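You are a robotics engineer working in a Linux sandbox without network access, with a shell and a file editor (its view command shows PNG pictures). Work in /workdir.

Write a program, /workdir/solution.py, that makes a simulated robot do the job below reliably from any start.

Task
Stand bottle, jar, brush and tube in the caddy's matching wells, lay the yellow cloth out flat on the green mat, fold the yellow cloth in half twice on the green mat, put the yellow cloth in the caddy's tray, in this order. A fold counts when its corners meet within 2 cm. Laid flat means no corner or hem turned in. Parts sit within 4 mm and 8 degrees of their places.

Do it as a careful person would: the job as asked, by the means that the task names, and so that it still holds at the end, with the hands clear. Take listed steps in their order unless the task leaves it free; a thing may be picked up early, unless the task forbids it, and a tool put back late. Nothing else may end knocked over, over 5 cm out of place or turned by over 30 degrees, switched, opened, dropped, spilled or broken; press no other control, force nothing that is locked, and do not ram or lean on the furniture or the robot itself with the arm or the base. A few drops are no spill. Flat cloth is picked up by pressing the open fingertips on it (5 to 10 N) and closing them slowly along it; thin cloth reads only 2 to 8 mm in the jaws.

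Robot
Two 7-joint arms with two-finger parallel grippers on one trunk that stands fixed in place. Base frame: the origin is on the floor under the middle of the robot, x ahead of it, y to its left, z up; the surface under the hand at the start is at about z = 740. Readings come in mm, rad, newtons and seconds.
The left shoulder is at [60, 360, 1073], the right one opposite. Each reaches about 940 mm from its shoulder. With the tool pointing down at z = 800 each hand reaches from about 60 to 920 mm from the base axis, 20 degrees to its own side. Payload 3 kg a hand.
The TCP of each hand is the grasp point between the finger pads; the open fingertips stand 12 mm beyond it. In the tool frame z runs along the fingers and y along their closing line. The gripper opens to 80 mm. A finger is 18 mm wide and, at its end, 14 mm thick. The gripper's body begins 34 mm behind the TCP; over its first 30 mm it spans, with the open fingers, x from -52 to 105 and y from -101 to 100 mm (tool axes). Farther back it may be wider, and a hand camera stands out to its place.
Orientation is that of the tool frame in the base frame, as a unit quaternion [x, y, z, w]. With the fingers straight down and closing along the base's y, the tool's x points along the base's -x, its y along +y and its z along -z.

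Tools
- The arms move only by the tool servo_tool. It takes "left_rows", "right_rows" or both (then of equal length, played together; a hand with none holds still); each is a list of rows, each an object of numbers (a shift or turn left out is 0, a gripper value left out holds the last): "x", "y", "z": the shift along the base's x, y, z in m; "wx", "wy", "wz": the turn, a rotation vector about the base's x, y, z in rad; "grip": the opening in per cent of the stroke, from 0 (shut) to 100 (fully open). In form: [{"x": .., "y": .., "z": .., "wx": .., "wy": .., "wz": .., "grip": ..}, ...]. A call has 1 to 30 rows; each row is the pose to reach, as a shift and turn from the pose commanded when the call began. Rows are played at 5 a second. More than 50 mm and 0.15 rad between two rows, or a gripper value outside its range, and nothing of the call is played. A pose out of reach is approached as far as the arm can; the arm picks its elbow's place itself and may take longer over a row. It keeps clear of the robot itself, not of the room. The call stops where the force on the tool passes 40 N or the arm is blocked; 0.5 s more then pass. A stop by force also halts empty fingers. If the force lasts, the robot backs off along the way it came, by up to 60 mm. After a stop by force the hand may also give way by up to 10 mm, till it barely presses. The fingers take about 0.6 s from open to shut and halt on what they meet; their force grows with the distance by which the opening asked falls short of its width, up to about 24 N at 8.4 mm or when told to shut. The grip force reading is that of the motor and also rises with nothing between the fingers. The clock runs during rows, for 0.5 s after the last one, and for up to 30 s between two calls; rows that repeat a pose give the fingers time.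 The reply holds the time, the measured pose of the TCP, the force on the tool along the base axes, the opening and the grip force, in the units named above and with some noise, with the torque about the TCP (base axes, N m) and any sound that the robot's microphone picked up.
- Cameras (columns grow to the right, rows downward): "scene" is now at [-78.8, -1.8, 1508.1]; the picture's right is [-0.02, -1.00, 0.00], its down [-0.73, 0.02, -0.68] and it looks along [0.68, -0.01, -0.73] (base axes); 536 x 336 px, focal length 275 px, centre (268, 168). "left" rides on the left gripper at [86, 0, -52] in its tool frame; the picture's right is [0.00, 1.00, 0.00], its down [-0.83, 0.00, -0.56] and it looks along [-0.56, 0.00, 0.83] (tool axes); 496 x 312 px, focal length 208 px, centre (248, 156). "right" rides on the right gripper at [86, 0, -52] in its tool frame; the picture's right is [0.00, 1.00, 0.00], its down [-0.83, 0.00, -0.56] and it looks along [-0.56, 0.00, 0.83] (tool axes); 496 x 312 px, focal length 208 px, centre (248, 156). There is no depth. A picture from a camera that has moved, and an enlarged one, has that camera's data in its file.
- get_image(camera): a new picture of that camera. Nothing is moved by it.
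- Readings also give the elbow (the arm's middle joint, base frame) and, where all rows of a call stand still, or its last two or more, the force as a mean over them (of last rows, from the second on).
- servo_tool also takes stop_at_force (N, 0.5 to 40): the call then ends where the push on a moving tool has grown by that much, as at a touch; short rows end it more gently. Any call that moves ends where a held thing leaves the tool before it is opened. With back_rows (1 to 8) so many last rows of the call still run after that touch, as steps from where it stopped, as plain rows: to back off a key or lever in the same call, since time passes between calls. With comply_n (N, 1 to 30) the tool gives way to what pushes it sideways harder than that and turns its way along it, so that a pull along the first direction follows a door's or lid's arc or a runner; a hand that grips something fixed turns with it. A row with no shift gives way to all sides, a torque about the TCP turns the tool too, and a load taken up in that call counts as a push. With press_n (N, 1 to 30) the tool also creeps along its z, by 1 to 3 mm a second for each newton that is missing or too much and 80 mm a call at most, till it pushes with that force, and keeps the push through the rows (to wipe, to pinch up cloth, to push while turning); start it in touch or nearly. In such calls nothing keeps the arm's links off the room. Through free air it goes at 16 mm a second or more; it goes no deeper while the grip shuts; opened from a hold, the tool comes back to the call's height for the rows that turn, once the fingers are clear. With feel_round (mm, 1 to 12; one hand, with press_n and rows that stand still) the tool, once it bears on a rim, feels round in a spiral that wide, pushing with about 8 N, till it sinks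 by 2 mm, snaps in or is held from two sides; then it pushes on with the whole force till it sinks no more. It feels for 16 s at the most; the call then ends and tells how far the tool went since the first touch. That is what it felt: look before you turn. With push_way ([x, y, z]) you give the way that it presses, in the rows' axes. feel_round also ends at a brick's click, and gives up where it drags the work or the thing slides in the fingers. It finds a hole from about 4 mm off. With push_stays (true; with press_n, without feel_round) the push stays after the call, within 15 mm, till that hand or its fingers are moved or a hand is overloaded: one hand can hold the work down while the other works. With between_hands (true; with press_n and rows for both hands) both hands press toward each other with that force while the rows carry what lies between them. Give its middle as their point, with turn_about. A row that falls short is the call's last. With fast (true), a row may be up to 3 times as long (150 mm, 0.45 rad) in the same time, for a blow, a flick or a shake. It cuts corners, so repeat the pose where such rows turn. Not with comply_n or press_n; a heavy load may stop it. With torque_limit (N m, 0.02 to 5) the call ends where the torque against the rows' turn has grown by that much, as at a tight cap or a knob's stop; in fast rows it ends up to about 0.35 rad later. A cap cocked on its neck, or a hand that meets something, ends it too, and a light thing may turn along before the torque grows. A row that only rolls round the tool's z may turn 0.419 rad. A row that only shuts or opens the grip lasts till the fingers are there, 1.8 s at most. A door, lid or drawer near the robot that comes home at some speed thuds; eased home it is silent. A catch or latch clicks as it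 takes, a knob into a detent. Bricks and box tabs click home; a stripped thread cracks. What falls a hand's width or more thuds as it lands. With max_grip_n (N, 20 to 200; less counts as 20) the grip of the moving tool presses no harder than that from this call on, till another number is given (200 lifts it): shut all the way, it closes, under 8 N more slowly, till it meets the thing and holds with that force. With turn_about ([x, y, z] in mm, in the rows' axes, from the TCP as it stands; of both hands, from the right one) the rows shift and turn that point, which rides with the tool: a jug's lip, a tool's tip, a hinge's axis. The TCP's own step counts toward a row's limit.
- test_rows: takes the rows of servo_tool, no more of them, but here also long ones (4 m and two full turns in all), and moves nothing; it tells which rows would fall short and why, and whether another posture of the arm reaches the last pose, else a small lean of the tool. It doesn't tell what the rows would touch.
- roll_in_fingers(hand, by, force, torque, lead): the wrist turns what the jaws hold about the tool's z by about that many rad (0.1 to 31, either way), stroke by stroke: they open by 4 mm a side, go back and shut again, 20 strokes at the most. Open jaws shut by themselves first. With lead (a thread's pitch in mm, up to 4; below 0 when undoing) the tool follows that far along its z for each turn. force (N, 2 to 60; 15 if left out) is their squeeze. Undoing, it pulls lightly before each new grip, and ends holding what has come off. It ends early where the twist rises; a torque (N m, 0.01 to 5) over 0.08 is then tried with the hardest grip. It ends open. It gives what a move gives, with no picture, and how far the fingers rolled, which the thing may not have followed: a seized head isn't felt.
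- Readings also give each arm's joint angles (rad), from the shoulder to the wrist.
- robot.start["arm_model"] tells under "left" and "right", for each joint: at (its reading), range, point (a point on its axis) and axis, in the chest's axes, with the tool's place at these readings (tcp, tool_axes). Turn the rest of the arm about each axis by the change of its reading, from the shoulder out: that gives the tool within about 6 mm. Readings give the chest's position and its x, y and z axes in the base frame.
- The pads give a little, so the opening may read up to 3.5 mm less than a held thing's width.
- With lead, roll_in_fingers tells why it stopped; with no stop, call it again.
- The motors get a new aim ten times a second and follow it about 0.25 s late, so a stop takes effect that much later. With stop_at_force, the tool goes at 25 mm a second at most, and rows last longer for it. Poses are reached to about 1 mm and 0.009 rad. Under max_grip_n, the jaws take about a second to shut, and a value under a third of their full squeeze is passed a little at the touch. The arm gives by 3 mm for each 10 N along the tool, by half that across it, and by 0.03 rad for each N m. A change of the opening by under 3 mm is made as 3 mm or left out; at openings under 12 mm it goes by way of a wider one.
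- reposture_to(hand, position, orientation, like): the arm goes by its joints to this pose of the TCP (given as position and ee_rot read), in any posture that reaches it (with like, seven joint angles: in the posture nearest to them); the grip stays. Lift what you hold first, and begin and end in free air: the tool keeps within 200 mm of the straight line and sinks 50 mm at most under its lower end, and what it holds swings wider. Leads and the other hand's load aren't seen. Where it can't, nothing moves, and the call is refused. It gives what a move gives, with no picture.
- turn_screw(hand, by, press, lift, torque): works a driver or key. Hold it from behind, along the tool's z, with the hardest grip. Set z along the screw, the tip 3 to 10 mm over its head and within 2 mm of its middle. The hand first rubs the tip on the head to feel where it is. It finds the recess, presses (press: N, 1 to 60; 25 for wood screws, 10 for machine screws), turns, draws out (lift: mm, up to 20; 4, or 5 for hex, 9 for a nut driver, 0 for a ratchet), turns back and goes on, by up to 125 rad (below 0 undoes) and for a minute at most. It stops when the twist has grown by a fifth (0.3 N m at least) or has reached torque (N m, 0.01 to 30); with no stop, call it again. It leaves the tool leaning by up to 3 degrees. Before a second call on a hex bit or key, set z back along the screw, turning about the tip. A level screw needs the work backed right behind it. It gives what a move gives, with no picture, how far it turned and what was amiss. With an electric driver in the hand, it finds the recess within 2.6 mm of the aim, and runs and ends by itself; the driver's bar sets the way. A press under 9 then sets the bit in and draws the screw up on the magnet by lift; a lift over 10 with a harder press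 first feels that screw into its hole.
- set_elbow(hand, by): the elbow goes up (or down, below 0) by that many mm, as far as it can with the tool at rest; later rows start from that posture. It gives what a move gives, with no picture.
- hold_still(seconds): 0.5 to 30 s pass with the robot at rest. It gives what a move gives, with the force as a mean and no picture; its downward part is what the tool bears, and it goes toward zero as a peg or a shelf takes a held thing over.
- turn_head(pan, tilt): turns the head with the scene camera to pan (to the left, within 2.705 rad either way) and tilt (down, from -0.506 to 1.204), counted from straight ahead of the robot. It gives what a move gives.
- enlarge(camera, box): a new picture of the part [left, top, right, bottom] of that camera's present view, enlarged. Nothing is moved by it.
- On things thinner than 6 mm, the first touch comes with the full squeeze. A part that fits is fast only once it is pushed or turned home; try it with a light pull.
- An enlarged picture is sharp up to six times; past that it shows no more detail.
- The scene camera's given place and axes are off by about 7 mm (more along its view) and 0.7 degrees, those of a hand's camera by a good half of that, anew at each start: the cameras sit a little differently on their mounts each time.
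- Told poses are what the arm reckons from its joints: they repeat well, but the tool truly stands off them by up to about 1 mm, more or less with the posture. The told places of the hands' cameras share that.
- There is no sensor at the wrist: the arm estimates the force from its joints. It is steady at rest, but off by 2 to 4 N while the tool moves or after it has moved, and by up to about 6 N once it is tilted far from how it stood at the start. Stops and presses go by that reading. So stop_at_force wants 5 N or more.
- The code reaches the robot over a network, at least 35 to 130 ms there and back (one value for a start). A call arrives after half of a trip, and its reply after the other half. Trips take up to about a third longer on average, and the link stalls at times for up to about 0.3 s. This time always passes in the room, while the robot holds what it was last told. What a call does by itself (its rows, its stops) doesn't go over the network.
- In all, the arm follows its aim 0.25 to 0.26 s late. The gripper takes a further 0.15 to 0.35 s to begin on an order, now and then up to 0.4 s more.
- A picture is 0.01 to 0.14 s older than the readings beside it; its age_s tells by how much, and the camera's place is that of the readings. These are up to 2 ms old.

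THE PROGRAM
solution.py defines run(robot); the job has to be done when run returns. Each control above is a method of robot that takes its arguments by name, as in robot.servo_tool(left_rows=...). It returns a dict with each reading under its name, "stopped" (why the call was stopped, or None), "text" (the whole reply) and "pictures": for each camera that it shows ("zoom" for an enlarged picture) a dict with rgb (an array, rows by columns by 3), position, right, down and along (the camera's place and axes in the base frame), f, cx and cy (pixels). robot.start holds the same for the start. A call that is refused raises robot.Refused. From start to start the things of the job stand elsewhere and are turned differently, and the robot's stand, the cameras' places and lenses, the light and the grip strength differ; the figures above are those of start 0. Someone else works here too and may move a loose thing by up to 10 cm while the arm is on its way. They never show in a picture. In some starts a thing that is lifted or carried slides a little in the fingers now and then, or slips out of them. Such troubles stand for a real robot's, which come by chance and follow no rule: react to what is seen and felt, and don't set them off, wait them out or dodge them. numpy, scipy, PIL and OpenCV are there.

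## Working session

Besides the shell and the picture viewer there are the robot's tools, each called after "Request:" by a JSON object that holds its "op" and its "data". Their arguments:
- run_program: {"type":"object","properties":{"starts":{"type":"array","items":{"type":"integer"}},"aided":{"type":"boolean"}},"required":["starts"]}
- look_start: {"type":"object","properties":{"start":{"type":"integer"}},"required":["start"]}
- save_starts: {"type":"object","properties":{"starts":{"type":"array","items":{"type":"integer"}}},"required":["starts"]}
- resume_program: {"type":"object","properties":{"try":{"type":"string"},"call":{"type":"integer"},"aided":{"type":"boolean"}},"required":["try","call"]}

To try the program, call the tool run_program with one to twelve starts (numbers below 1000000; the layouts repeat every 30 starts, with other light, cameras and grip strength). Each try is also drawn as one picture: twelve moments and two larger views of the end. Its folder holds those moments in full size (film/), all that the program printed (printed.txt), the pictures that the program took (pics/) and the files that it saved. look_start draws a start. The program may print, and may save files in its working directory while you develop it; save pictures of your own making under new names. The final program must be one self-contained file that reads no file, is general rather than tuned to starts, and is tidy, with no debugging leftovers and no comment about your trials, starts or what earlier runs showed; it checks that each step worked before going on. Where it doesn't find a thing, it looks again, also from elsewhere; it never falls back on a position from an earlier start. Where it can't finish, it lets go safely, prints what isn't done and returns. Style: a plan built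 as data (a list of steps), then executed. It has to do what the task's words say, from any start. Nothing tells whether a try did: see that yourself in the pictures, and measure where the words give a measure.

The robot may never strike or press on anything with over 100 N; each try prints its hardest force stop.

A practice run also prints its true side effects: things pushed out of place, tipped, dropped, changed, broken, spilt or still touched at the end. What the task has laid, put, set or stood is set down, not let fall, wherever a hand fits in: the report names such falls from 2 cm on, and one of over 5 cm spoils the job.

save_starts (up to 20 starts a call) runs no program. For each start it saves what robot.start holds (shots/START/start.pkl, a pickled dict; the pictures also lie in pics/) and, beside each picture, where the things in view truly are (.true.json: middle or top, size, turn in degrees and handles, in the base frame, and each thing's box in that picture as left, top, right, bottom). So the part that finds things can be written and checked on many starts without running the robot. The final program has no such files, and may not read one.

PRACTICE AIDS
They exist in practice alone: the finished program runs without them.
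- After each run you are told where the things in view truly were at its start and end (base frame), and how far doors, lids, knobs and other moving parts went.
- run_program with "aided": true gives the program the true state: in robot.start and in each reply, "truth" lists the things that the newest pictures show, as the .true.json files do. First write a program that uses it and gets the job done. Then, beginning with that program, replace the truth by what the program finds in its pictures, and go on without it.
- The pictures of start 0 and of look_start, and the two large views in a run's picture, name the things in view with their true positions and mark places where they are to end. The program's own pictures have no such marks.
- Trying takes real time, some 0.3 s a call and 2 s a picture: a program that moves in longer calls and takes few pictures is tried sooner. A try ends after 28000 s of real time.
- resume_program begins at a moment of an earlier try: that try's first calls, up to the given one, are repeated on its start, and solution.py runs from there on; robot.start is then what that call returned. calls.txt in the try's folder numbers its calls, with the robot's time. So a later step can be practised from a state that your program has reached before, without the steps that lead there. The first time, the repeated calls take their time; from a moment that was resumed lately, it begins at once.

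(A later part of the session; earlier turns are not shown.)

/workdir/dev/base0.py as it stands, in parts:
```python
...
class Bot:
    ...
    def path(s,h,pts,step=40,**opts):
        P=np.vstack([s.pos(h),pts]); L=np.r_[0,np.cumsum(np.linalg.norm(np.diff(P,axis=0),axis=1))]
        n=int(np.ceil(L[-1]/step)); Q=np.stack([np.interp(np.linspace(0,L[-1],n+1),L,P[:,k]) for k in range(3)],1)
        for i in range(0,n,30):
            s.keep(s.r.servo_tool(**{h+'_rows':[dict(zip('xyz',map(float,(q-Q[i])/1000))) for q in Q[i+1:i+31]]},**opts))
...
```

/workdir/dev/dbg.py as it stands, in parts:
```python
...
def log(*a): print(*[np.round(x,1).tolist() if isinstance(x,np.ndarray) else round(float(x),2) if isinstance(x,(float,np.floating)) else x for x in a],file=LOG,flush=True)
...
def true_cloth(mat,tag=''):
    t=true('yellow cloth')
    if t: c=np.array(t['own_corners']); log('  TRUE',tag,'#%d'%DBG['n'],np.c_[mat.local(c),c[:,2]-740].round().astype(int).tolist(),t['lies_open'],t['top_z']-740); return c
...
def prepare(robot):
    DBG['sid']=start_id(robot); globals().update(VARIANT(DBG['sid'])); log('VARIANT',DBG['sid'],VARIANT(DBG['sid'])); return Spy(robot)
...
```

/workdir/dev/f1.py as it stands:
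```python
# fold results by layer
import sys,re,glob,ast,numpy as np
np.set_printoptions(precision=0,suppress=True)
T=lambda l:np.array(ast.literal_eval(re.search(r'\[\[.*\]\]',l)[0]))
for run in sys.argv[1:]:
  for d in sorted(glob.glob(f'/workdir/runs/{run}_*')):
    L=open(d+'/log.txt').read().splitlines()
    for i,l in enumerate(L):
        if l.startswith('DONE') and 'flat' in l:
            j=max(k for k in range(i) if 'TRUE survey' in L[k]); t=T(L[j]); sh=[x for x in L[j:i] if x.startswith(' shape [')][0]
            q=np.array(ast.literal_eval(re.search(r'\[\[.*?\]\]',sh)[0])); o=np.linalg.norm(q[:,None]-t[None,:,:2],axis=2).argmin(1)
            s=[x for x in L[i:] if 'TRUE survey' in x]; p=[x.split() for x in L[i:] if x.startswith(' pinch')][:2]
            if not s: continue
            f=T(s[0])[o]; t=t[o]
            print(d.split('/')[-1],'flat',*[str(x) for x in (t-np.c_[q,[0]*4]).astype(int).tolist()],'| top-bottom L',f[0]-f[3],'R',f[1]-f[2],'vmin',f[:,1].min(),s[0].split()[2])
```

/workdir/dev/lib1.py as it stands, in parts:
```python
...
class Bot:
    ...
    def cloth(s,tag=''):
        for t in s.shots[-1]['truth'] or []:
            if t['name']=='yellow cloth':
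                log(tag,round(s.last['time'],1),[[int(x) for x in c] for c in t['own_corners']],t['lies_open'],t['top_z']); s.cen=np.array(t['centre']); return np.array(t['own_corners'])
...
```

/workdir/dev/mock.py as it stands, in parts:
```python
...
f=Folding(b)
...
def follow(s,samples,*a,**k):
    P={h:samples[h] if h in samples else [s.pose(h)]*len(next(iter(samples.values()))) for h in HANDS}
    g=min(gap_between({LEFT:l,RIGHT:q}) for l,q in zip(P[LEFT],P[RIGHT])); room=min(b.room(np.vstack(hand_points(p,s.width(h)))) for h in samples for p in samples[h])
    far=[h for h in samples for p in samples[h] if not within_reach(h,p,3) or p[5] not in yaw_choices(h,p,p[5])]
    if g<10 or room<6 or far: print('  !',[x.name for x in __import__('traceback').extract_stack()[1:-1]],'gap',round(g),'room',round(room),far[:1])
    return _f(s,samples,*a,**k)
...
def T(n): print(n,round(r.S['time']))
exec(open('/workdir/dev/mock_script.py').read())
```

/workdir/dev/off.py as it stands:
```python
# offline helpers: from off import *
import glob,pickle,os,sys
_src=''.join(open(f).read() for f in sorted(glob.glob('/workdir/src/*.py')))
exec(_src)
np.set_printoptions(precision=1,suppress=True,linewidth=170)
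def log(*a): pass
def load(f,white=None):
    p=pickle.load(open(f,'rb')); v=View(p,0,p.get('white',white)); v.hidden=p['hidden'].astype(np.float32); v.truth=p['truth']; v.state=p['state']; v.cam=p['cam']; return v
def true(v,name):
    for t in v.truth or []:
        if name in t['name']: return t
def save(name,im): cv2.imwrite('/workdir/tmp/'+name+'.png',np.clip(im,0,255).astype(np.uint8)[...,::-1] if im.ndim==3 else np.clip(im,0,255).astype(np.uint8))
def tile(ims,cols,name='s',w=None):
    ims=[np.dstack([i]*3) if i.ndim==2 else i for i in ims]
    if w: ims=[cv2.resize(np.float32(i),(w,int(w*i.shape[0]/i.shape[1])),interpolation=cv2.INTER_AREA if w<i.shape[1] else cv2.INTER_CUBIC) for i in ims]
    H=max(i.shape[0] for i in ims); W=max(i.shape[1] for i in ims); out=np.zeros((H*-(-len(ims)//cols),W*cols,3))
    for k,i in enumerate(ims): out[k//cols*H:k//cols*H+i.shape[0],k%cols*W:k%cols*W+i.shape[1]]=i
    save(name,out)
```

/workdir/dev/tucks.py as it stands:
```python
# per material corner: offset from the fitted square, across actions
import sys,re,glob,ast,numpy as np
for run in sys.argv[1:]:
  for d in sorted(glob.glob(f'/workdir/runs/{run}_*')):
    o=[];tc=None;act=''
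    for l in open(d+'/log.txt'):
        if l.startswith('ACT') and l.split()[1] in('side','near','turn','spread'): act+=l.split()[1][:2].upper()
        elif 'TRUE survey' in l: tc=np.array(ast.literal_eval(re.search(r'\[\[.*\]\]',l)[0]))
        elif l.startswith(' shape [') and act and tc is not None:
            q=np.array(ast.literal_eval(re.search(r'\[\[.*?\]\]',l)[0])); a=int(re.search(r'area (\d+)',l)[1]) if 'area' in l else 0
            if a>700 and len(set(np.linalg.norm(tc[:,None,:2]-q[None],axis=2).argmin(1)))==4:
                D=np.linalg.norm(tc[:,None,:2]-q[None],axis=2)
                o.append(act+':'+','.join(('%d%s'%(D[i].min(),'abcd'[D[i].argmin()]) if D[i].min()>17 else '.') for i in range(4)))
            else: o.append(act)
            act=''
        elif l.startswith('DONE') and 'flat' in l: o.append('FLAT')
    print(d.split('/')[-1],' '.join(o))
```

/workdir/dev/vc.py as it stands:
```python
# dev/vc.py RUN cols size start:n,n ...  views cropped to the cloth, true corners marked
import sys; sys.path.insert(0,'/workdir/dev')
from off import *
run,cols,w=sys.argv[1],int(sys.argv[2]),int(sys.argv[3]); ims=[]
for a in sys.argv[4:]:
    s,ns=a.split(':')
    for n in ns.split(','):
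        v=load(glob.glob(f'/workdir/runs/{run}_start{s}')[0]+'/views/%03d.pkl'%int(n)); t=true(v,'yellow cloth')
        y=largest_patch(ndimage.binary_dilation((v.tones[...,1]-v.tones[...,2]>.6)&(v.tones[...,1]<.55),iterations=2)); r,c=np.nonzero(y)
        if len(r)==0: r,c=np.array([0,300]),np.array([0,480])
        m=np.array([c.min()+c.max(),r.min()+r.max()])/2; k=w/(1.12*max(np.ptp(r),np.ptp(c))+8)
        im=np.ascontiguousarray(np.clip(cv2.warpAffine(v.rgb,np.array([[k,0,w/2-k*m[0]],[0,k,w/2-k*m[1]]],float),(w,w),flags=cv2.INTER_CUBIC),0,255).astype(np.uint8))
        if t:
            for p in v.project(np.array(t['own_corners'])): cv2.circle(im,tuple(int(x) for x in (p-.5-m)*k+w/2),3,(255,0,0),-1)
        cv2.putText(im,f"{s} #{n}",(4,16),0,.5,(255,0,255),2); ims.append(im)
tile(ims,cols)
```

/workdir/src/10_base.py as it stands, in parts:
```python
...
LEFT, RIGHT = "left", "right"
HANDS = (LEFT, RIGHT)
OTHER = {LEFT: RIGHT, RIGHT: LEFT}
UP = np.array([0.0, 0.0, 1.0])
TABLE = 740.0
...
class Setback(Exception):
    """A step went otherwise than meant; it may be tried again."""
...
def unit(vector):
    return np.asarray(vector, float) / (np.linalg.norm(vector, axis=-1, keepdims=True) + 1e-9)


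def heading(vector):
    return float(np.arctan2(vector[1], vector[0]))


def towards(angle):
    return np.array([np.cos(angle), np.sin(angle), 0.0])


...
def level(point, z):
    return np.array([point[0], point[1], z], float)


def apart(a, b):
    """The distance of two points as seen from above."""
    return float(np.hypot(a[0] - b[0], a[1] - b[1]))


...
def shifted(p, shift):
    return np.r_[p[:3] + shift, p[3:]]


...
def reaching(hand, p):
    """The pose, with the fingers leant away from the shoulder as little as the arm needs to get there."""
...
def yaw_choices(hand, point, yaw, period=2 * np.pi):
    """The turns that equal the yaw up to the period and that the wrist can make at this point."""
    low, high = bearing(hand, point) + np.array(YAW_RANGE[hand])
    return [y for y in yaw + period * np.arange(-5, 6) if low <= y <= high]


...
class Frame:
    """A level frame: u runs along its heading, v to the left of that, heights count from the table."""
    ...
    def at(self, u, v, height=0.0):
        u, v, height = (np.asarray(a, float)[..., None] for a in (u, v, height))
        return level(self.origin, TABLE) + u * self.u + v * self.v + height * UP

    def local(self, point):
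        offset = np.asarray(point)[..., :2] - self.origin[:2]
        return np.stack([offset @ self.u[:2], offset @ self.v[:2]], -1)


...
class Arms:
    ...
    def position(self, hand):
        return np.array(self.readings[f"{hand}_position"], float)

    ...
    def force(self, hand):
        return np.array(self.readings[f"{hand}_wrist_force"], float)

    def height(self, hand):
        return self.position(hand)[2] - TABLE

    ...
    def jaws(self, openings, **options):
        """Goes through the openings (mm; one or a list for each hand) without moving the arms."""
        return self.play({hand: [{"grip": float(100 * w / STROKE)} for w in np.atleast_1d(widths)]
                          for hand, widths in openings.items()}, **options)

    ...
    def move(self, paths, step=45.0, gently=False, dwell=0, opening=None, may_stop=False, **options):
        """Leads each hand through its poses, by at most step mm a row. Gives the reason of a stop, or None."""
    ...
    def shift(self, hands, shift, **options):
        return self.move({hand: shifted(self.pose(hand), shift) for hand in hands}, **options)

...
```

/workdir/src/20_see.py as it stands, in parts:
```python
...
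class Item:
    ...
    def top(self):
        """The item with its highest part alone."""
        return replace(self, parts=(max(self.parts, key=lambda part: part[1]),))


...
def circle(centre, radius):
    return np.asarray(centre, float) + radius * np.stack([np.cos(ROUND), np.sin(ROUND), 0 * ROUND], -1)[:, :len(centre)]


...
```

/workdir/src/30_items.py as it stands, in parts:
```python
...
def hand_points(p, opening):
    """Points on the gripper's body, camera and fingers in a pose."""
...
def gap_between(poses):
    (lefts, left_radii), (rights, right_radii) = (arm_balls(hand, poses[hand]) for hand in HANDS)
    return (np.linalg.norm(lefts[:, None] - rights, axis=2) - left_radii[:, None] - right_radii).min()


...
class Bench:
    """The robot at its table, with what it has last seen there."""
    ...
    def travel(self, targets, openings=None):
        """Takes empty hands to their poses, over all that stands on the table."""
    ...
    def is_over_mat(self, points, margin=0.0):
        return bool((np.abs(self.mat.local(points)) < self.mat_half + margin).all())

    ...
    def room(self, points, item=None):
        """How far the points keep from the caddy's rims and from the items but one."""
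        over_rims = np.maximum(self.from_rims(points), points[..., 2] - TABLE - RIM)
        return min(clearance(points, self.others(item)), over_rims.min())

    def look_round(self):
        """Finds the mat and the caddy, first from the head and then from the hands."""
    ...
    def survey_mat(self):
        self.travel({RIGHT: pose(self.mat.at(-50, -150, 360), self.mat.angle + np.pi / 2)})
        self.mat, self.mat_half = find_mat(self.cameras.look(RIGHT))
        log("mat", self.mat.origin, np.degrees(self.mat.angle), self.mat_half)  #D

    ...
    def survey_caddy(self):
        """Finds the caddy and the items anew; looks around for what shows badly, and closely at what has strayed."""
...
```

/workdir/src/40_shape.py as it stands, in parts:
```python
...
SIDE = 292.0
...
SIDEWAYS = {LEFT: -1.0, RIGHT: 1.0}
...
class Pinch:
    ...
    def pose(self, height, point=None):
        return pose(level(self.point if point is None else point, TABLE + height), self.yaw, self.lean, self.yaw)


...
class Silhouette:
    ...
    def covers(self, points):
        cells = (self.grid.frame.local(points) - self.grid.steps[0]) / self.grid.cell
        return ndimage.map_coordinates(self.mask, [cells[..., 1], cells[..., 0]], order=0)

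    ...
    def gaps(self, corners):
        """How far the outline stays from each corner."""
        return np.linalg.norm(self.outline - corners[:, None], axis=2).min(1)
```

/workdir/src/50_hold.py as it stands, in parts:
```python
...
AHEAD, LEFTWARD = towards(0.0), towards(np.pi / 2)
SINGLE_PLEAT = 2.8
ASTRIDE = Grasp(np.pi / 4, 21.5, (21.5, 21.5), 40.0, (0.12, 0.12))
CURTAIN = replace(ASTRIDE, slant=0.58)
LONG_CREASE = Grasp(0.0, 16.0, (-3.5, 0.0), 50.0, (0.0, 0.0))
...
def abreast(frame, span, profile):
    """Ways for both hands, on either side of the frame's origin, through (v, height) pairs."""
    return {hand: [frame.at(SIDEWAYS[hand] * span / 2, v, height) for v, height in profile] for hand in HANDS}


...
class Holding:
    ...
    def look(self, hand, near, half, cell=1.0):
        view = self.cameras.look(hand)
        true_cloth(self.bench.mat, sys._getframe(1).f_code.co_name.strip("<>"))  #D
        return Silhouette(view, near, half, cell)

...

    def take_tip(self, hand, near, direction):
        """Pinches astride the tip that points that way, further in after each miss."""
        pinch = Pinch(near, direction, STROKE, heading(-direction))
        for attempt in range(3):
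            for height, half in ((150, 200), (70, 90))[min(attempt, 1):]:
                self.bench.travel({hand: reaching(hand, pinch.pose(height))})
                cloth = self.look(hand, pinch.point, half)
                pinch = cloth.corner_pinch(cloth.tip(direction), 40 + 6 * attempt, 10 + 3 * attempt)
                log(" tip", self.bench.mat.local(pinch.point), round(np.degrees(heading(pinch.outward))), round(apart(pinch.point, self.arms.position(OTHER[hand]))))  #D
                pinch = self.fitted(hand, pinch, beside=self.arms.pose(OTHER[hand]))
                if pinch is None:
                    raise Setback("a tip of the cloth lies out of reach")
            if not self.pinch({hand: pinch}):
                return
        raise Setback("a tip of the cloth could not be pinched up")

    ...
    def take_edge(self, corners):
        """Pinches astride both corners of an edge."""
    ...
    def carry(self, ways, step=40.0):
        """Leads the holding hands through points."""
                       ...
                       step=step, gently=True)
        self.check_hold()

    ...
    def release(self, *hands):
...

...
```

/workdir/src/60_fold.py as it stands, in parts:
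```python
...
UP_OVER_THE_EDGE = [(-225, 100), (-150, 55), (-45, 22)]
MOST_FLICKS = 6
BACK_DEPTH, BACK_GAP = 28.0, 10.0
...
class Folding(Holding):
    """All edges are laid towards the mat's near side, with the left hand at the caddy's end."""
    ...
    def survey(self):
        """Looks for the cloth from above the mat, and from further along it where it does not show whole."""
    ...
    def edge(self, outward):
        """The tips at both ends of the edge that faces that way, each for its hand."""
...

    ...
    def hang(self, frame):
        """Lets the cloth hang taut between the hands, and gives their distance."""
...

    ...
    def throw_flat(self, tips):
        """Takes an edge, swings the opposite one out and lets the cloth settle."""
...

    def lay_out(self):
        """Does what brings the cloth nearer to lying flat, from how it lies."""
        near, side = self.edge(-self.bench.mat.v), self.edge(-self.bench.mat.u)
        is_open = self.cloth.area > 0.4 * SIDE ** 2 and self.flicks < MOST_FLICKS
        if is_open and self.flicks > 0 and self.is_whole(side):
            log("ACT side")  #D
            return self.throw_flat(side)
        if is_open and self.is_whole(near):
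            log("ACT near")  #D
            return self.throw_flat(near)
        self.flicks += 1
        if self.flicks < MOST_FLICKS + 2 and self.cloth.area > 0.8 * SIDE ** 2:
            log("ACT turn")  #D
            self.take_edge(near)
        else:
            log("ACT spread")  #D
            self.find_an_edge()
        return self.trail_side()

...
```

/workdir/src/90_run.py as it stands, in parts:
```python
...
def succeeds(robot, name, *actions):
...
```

```bash
cd /workdir
cat > dev/air.py <<'EOF'
import sys,re,glob,ast,numpy as np
T=lambda l:np.array(ast.literal_eval(re.search(r'\[\[.*\]\]',l)[0]))
run=sys.argv[1]
for a in sys.argv[2:]:
    s,lo,hi=map(int,a.split(':')); print('==',s)
    for l in open(glob.glob(f'/workdir/runs/{run}_start{s}')[0]+'/log.txt'):
        if 'TRUE' in l and lo<=int(l.split()[2][1:])<=hi:
            if 'preflick' in l: t=T(l); o=np.argsort(t[:,2])[:2]; o=o[np.argsort(t[o,0])]; print(l.split()[2],'air',(t[o]-[-125,-70,300]).tolist(),end=' ')
            elif 'survey' in l and 'o' in dir(): print('->',T(l)[o].tolist(),l.split()[2])
EOF
python dev/air.py 038 0:166:204 3:127:156 4:116:143 8:45:72 5:122:149 | sed 's/, /,/g'; python dev/vc.py 038 6 260 0:186,188,193,195,202,204 3:133,135,140,142,147,149 4:120,122,127,129,134,136
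```

```text
== 0
#169 air [[-122,9,-276],[124,56,-208]] -> [[-264,131,9],[3,93,17]] #172
#178 air [[-108,30,-238],[140,8,-279]] -> [[-231,104,18],[31,124,9]] #181
#185 air [[-100,31,-243],[146,16,-274]] -> [[-231,105,18],[26,130,8]] #188
#192 air [[-107,20,-243],[143,1,-274]] -> [[-226,108,18],[33,126,8]] #195
#201 air [[-106,20,-243],[146,7,-275]] -> [[-223,103,18],[35,122,8]] #204
== 3
#132 air [[-79,-1,-233],[142,-26,-242]] -> [[-196,82,1],[-16,22,1]] #135
#139 air [[-79,-5,-240],[129,-33,-233]] -> [[-198,87,1],[-40,13,1]] #142
#146 air [[-74,-1,-236],[134,-35,-232]] -> [[-195,87,1],[-42,15,1]] #149
#153 air [[-75,-8,-236],[122,-44,-231]] -> [[-194,91,1],[-40,18,1]] #156
== 4
#119 air [[-156,1,-240],[115,27,-260]] -> [[-279,84,4],[2,129,7]] #122
#126 air [[-135,-28,-241],[117,26,-259]] -> [[-267,54,5],[-5,132,10]] #129
#133 air [[-135,-30,-236],[115,36,-260]] -> [[-250,25,5],[-10,142,9]] #136
#140 air [[-145,10,-249],[131,38,-250]] -> [[-268,103,4],[14,127,9]] #143
== 8
#48 air [[-160,-5,-244],[121,8,-258]] -> [[-277,69,1],[-2,134,1]] #51
#55 air [[-118,-24,-240],[131,24,-250]] -> [[-226,40,1],[1,131,1]] #58
#62 air [[-138,-9,-237],[132,26,-249]] -> [[-241,53,1],[6,129,1]] #65
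#69 air [[-107,-14,-253],[141,21,-247]] -> [[-222,49,1],[10,127,1]] #72
== 5
#125 air [[-130,-23,-281],[146,34,-253]] -> [[-277,58,3],[7,127,1]] #128
#132 air [[-159,-2,-240],[124,27,-260]] -> [[-292,86,4],[-2,135,1]] #135
#139 air [[-150,0,-257],[137,28,-259]] -> [[-284,79,2],[2,134,2]] #142
#146 air [[-144,-4,-276],[141,30,-256]] -> [[-294,109,3],[-2,139,1]] #149
```

View /workdir/tmp/s.png

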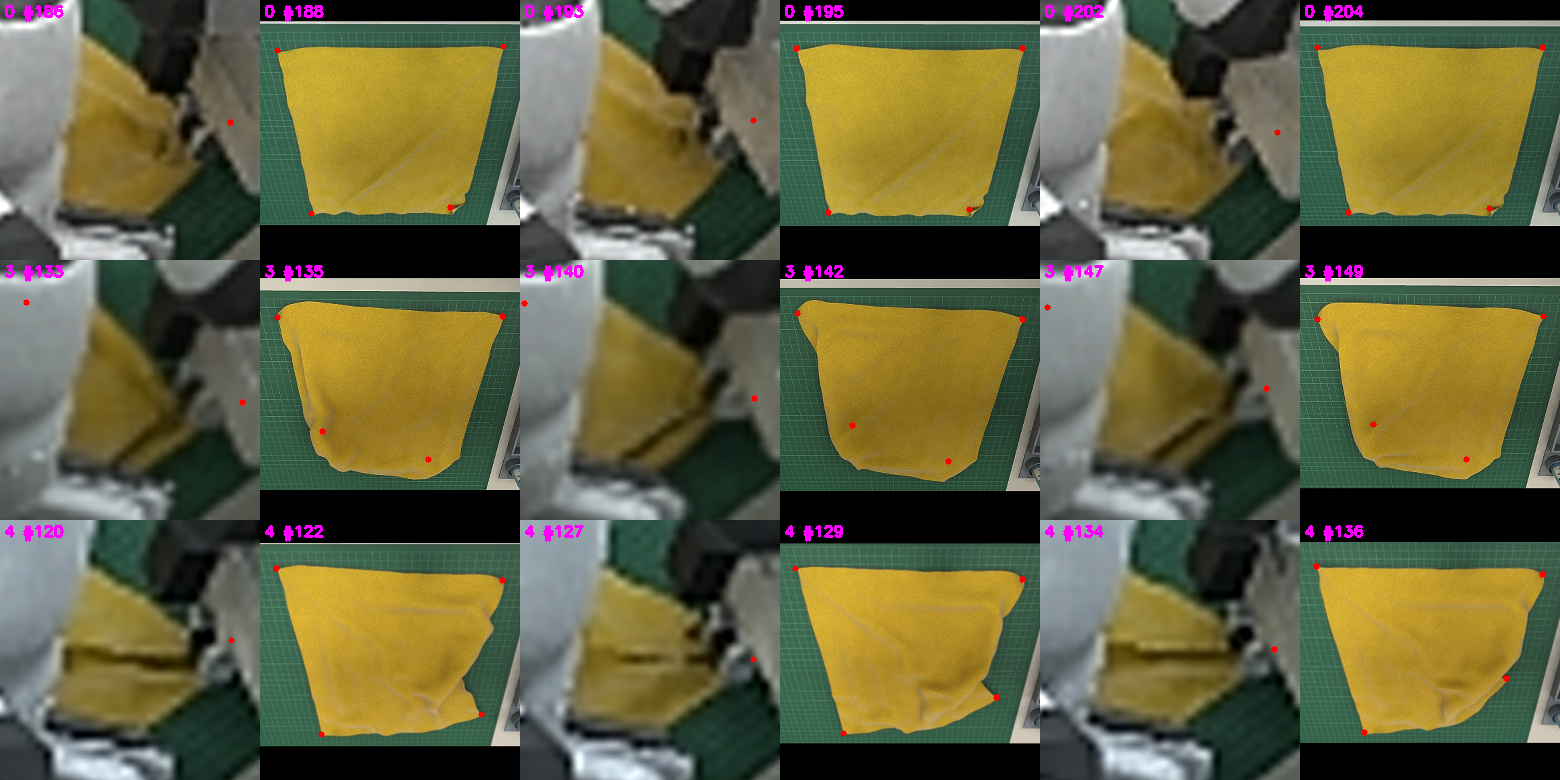

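```bash
cd /workdir
cat > tmp/e.py <<'EOF'
import sys; sys.path.insert(0,'/workdir/dev'); from ed import *
sub(K,"    def take_tip(self","""    def stroke(self, start, end, cloth):
        \"\"\"One hand holds the cloth down while the shut fingertips of the other stroke it from start to end.\"\"\"
        hand, pin, first, last = self._stroke_poses(start, end, cloth)
        poses = {hand: first, OTHER[hand]: pin}
        log(" stroke", hand, self.bench.mat.local(start), self.bench.mat.local(end), "pin", self.bench.mat.local(pin), first[3:], pin[3:])  #D
        self.bench.travel({h: shifted(p, 45 * UP) for h, p in poses.items()}, dict.fromkeys(HANDS, 0))
        self.arms.move({h: shifted(p, 20 * UP) for h, p in poses.items()}, step=20)
        self.arms.move(poses, step=5, stop_at_force=15, may_stop=True)
        self.arms.jaws({OTHER[hand]: [0] * 5}, press_n=15, push_stays=True)
        way = np.linspace(first, last, int(apart(first, last) / 8) + 2)
        self.arms.follow({hand: [first] * 4 + list(way)}, press_n=STROKE_PRESS, may_stop=True)
        log("  stroked", *[(self.bench.mat.local(self.arms.position(h)).round().tolist(), round(self.arms.height(h), 1), self.arms.force(h).tolist()) for h in poses])  #D
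        self.arms.shift(HANDS, 45 * UP, step=15)
        self.cameras.look("scene"); true_cloth(self.bench.mat, "stroked")  #D

    def _stroke_poses(self, start, end, cloth):
        \"\"\"The stroking hand, the pose of the other, and the first and last pose of the stroke.\"\"\"
        course, choices = heading(end - start), []
        for hand, turn, distance, askew in product(HANDS, (0, 0.3, -0.3, 0.6, -0.6), (140, 165, 190), (0, 0.5, -0.5, 1, -1, 1.5, -1.5)):
            pin = level(start - distance * towards(course + turn), TABLE + 20)
            if cloth.covers(circle(pin, 15)).all() and SIDEWAYS[hand] * (start - pin) @ self.bench.mat.u > -40:
                choices.append((3 * abs(turn) + distance / 60 + abs(askew), hand, pin, course + turn, askew))
        for _, hand, point, line, askew in sorted(choices, key=lambda choice: choice[0]):
            for pin_yaw, yaw in product(yaw_choices(OTHER[hand], point, line), yaw_choices(hand, end, line + np.pi + askew)):
                with suppress(Setback):
                    pin = reaching(OTHER[hand], pose(point, pin_yaw))
                    way = [reaching(hand, pose(place, yaw)) for place in np.linspace(start, end, 4) * [1, 1, 0] + pin[2] * UP]
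                    hands = np.vstack([part for p in (pin, *way) for part in hand_points(shifted(p, -6 * UP), 0)])
                    if (max(np.hypot(*p[3:5]) for p in (pin, *way)) < 0.5 and self.bench.room(hands) > 8
                            and gap_between({hand: way[0], OTHER[hand]: pin}) > 14):
                        return hand, pin, way[0], way[-1]
        raise Setback("a part of the cloth lies out of reach")

    def take_tip(self""")
sub(K,"SINGLE_PLEAT = 2.8\n","SINGLE_PLEAT = 2.8\nSTROKE_PRESS = 5.0\n")
sub(F,"    def lay_out(self):","""    def turn_over(self, tips):
        \"\"\"Takes an edge and draws the cloth up over the table's edge, with its other face on top.\"\"\"
        lane = self.lane(-130)
        self.take_edge(tips)
        span = self.hang(Frame(lane.at(0, -120), lane.angle))
        self.carry(abreast(lane, span, OVER_THE_EDGE))
        self.carry(abreast(lane, span, ACROSS_THE_MAT), step=25)
        self.cameras.look("scene"); true_cloth(self.bench.mat, "drawn")  #D
        self.release(*HANDS)
        self.arms.shift(HANDS, 60 * UP - 20 * lane.v, step=20)

    def smooth(self, index):
        \"\"\"Strokes a corner outwards, as far as it should reach.\"\"\"
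        corners = np.roll(self.corners(self.cloth), -index, 0)
        sides = corners[0] - corners[[1, 3]]
        outward = unit(unit(sides).sum(0))
        end = corners[0] + np.clip(SIDE - np.linalg.norm(sides, axis=1), 0, 40) @ unit(sides)
        start = corners[0] - np.clip(2 * self.cloth.gaps(corners)[0] + 45, 80, 140) * outward
        while not self.bench.is_over_mat(end):
            end = end - 3 * outward
        self.stroke(start, end, self.cloth)

    def lay_out(self):""")
sub(F,"MOST_FLICKS = 6","OVER_THE_EDGE = [(-235, 290), (-235, 110)]\nACROSS_THE_MAT = [(-215, 75), (-150, 55), (0, 70), (85, 65), (75, 28)]\nMOST_FLICKS = 6")
EOF
python tmp/e.py
cat > dev/x_iron.py <<'EOF'
def VARIANT(s): return {'STROKE_PRESS':[4.,7.][[0,1,2,3,4,5,7,8,9,13,17,24].index(s)%2]}
def run(robot):
    robot=prepare(robot); bench=Bench(robot); DBG['bench']=bench; f=Folding(bench); A=bench.arms
    bench.look_round(); bench.survey_caddy(); bench.survey_mat(); m=bench.mat; f.survey()
    def do(name,fn):
        log('ACT',name)
        if not succeeds(robot,name,fn): succeeds(robot,'let go',f.let_go)
    def iron(tag):
        if f.cloth.area<0.6*SIDE**2: return
        for i in (3,0,1):
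            log('ACT',tag+str(i))
            if not succeeds(robot,'smooth',partial(f.smooth,i)) and A.height(LEFT)<40: succeeds(robot,'let go',f.let_go)
        succeeds(robot,'survey',f.survey)
    for k in range(3):
        do('lay',f.lay_out); succeeds(robot,'survey',f.survey)
        if f.flicks>0 and f.cloth.area>0.7*SIDE**2: break
    else: return
    iron('iron')
    do('over',lambda:f.turn_over(f.edge(-m.v))); succeeds(robot,'survey',f.survey)
    iron('iron')
    do('side',lambda:f.throw_flat(f.edge(-m.u))); succeeds(robot,'survey',f.survey)
    iron('iron')
EOF
sed -n '30,70p' dev/mock.py | cut -c1-260; cat dev/mock_script.py | cut -c1-220
```

```text
        v=View(p,0,np.ones(3)); px=np.stack(np.meshgrid(np.arange(v.rgb.shape[1]),np.arange(v.rgb.shape[0])),-1)+.5; X=v.on_level(px,742)[...,:2]
        im=np.full(v.rgb.shape,200,np.uint8); inside=v.rays(px)[...,2]<0
        for a,b in zip(s.poly,np.roll(s.poly,-1,0)): inside&=(b[0]-a[0])*(X[...,1]-a[1])-(b[1]-a[1])*(X[...,0]-a[0])>0
        im[inside]=(210,170,30); p['rgb']=im; return p
    def get_image(s,camera): return dict(s.S,pictures={camera:s.pic(camera)})
    def enlarge(s,camera,box): return dict(s.S,pictures={'zoom':s.pic(camera)})
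d=np.array([*map(float,sys.argv[1:3])] or [0,0])
r=Fake(); b=Bench(r); b.mat=m=Frame(np.array([827,-191.])+d,-np.pi/4); b.mat_half=np.array([310,185.]); b.caddy=Frame(m.at(-435,-54),m.angle); b.bodies={i:Body(i,b.caddy.at(*i.well,FLOOR),UP) for i in ITEMS}
b.cameras.white={c:np.full(3,200.) for c in('scene',LEFT,RIGHT)}
f=Folding(b)
def rect(u0,u1,v0,v1): r.poly=m.at([u0,u1,u1,u0],[v0,v0,v1,v1])
def tri(tip,d): r.poly=np.array([tip,tip-150*d+140*across(d),tip-150*d-140*across(d)])
_f=Arms.follow
def follow(s,samples,*a,**k):
    P={h:samples[h] if h in samples else [s.pose(h)]*len(next(iter(samples.values()))) for h in HANDS}
    g=min(gap_between({LEFT:l,RIGHT:q}) for l,q in zip(P[LEFT],P[RIGHT])); room=min(b.room(np.vstack(hand_points(p,s.width(h)))) for h in samples for p in samples[h])
    far=[h for h in samples for p in samples[h] if not within_reach(h,p,3) or p[5] not in yaw_choices(h,p,p[5])]
    if g<10 or room<6 or far: print('  !',[x.name for x in __import__('traceback').extract_stack()[1:-1]],'gap',round(g),'room',round(room),far[:1])
    return _f(s,samples,*a,**k)
Arms.follow=follow
def T(n): print(n,round(r.S['time']))
exec(open('/workdir/dev/mock_script.py').read())
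DBG['bench']=b
r.reposture_to=lambda **k: dict(r.S)
b.survey_caddy=lambda:None
def placed(L): rect(-155-L/2,-155+L/2,-172,-26)
b.park(*HANDS); rect(-80,80,-80,50); f.survey(); f.take_hem(); n=f.trail_lowest_corner(); tri(n-20*LEFTWARD,LEFTWARD); f.take_tip(LEFT,n,LEFTWARD); r.taut=330
n=f.trail_next_corner(); tri(n+20*AHEAD+20*LEFTWARD,-AHEAD); f.take_tip(RIGHT,n,-AHEAD); r.taut=240; f.trail_side(); T('spread')
rect(-265,27,-160,120); f.survey(); f.lay_out(); T('near'); rect(-271,21,-148,144); f.check_flat(); f.lay_out(); T('side'); f.flicks=3; f.survey(); r.taut=274; f.lay_out(); T('turn')
f.survey(); f.fold(LONG_CREASE,0); T('fold1'); placed(292); f.check_half()
f.fold(SHORT_CREASE,1); T('fold2'); placed(146); f.check_quarter(); f.put_away(); T('tray'); rect(-508,-362,-127,19); f.check_put_away(); f.survey()
f.take_hem(); f.trail_lowest_corner(); f.let_go()
rect(-290,0,-148,142); f.survey(); f.take_edge(f.edge(-m.v)); f.swing_round(f.lane(-145)); f.let_go(); T('letgo2')
```

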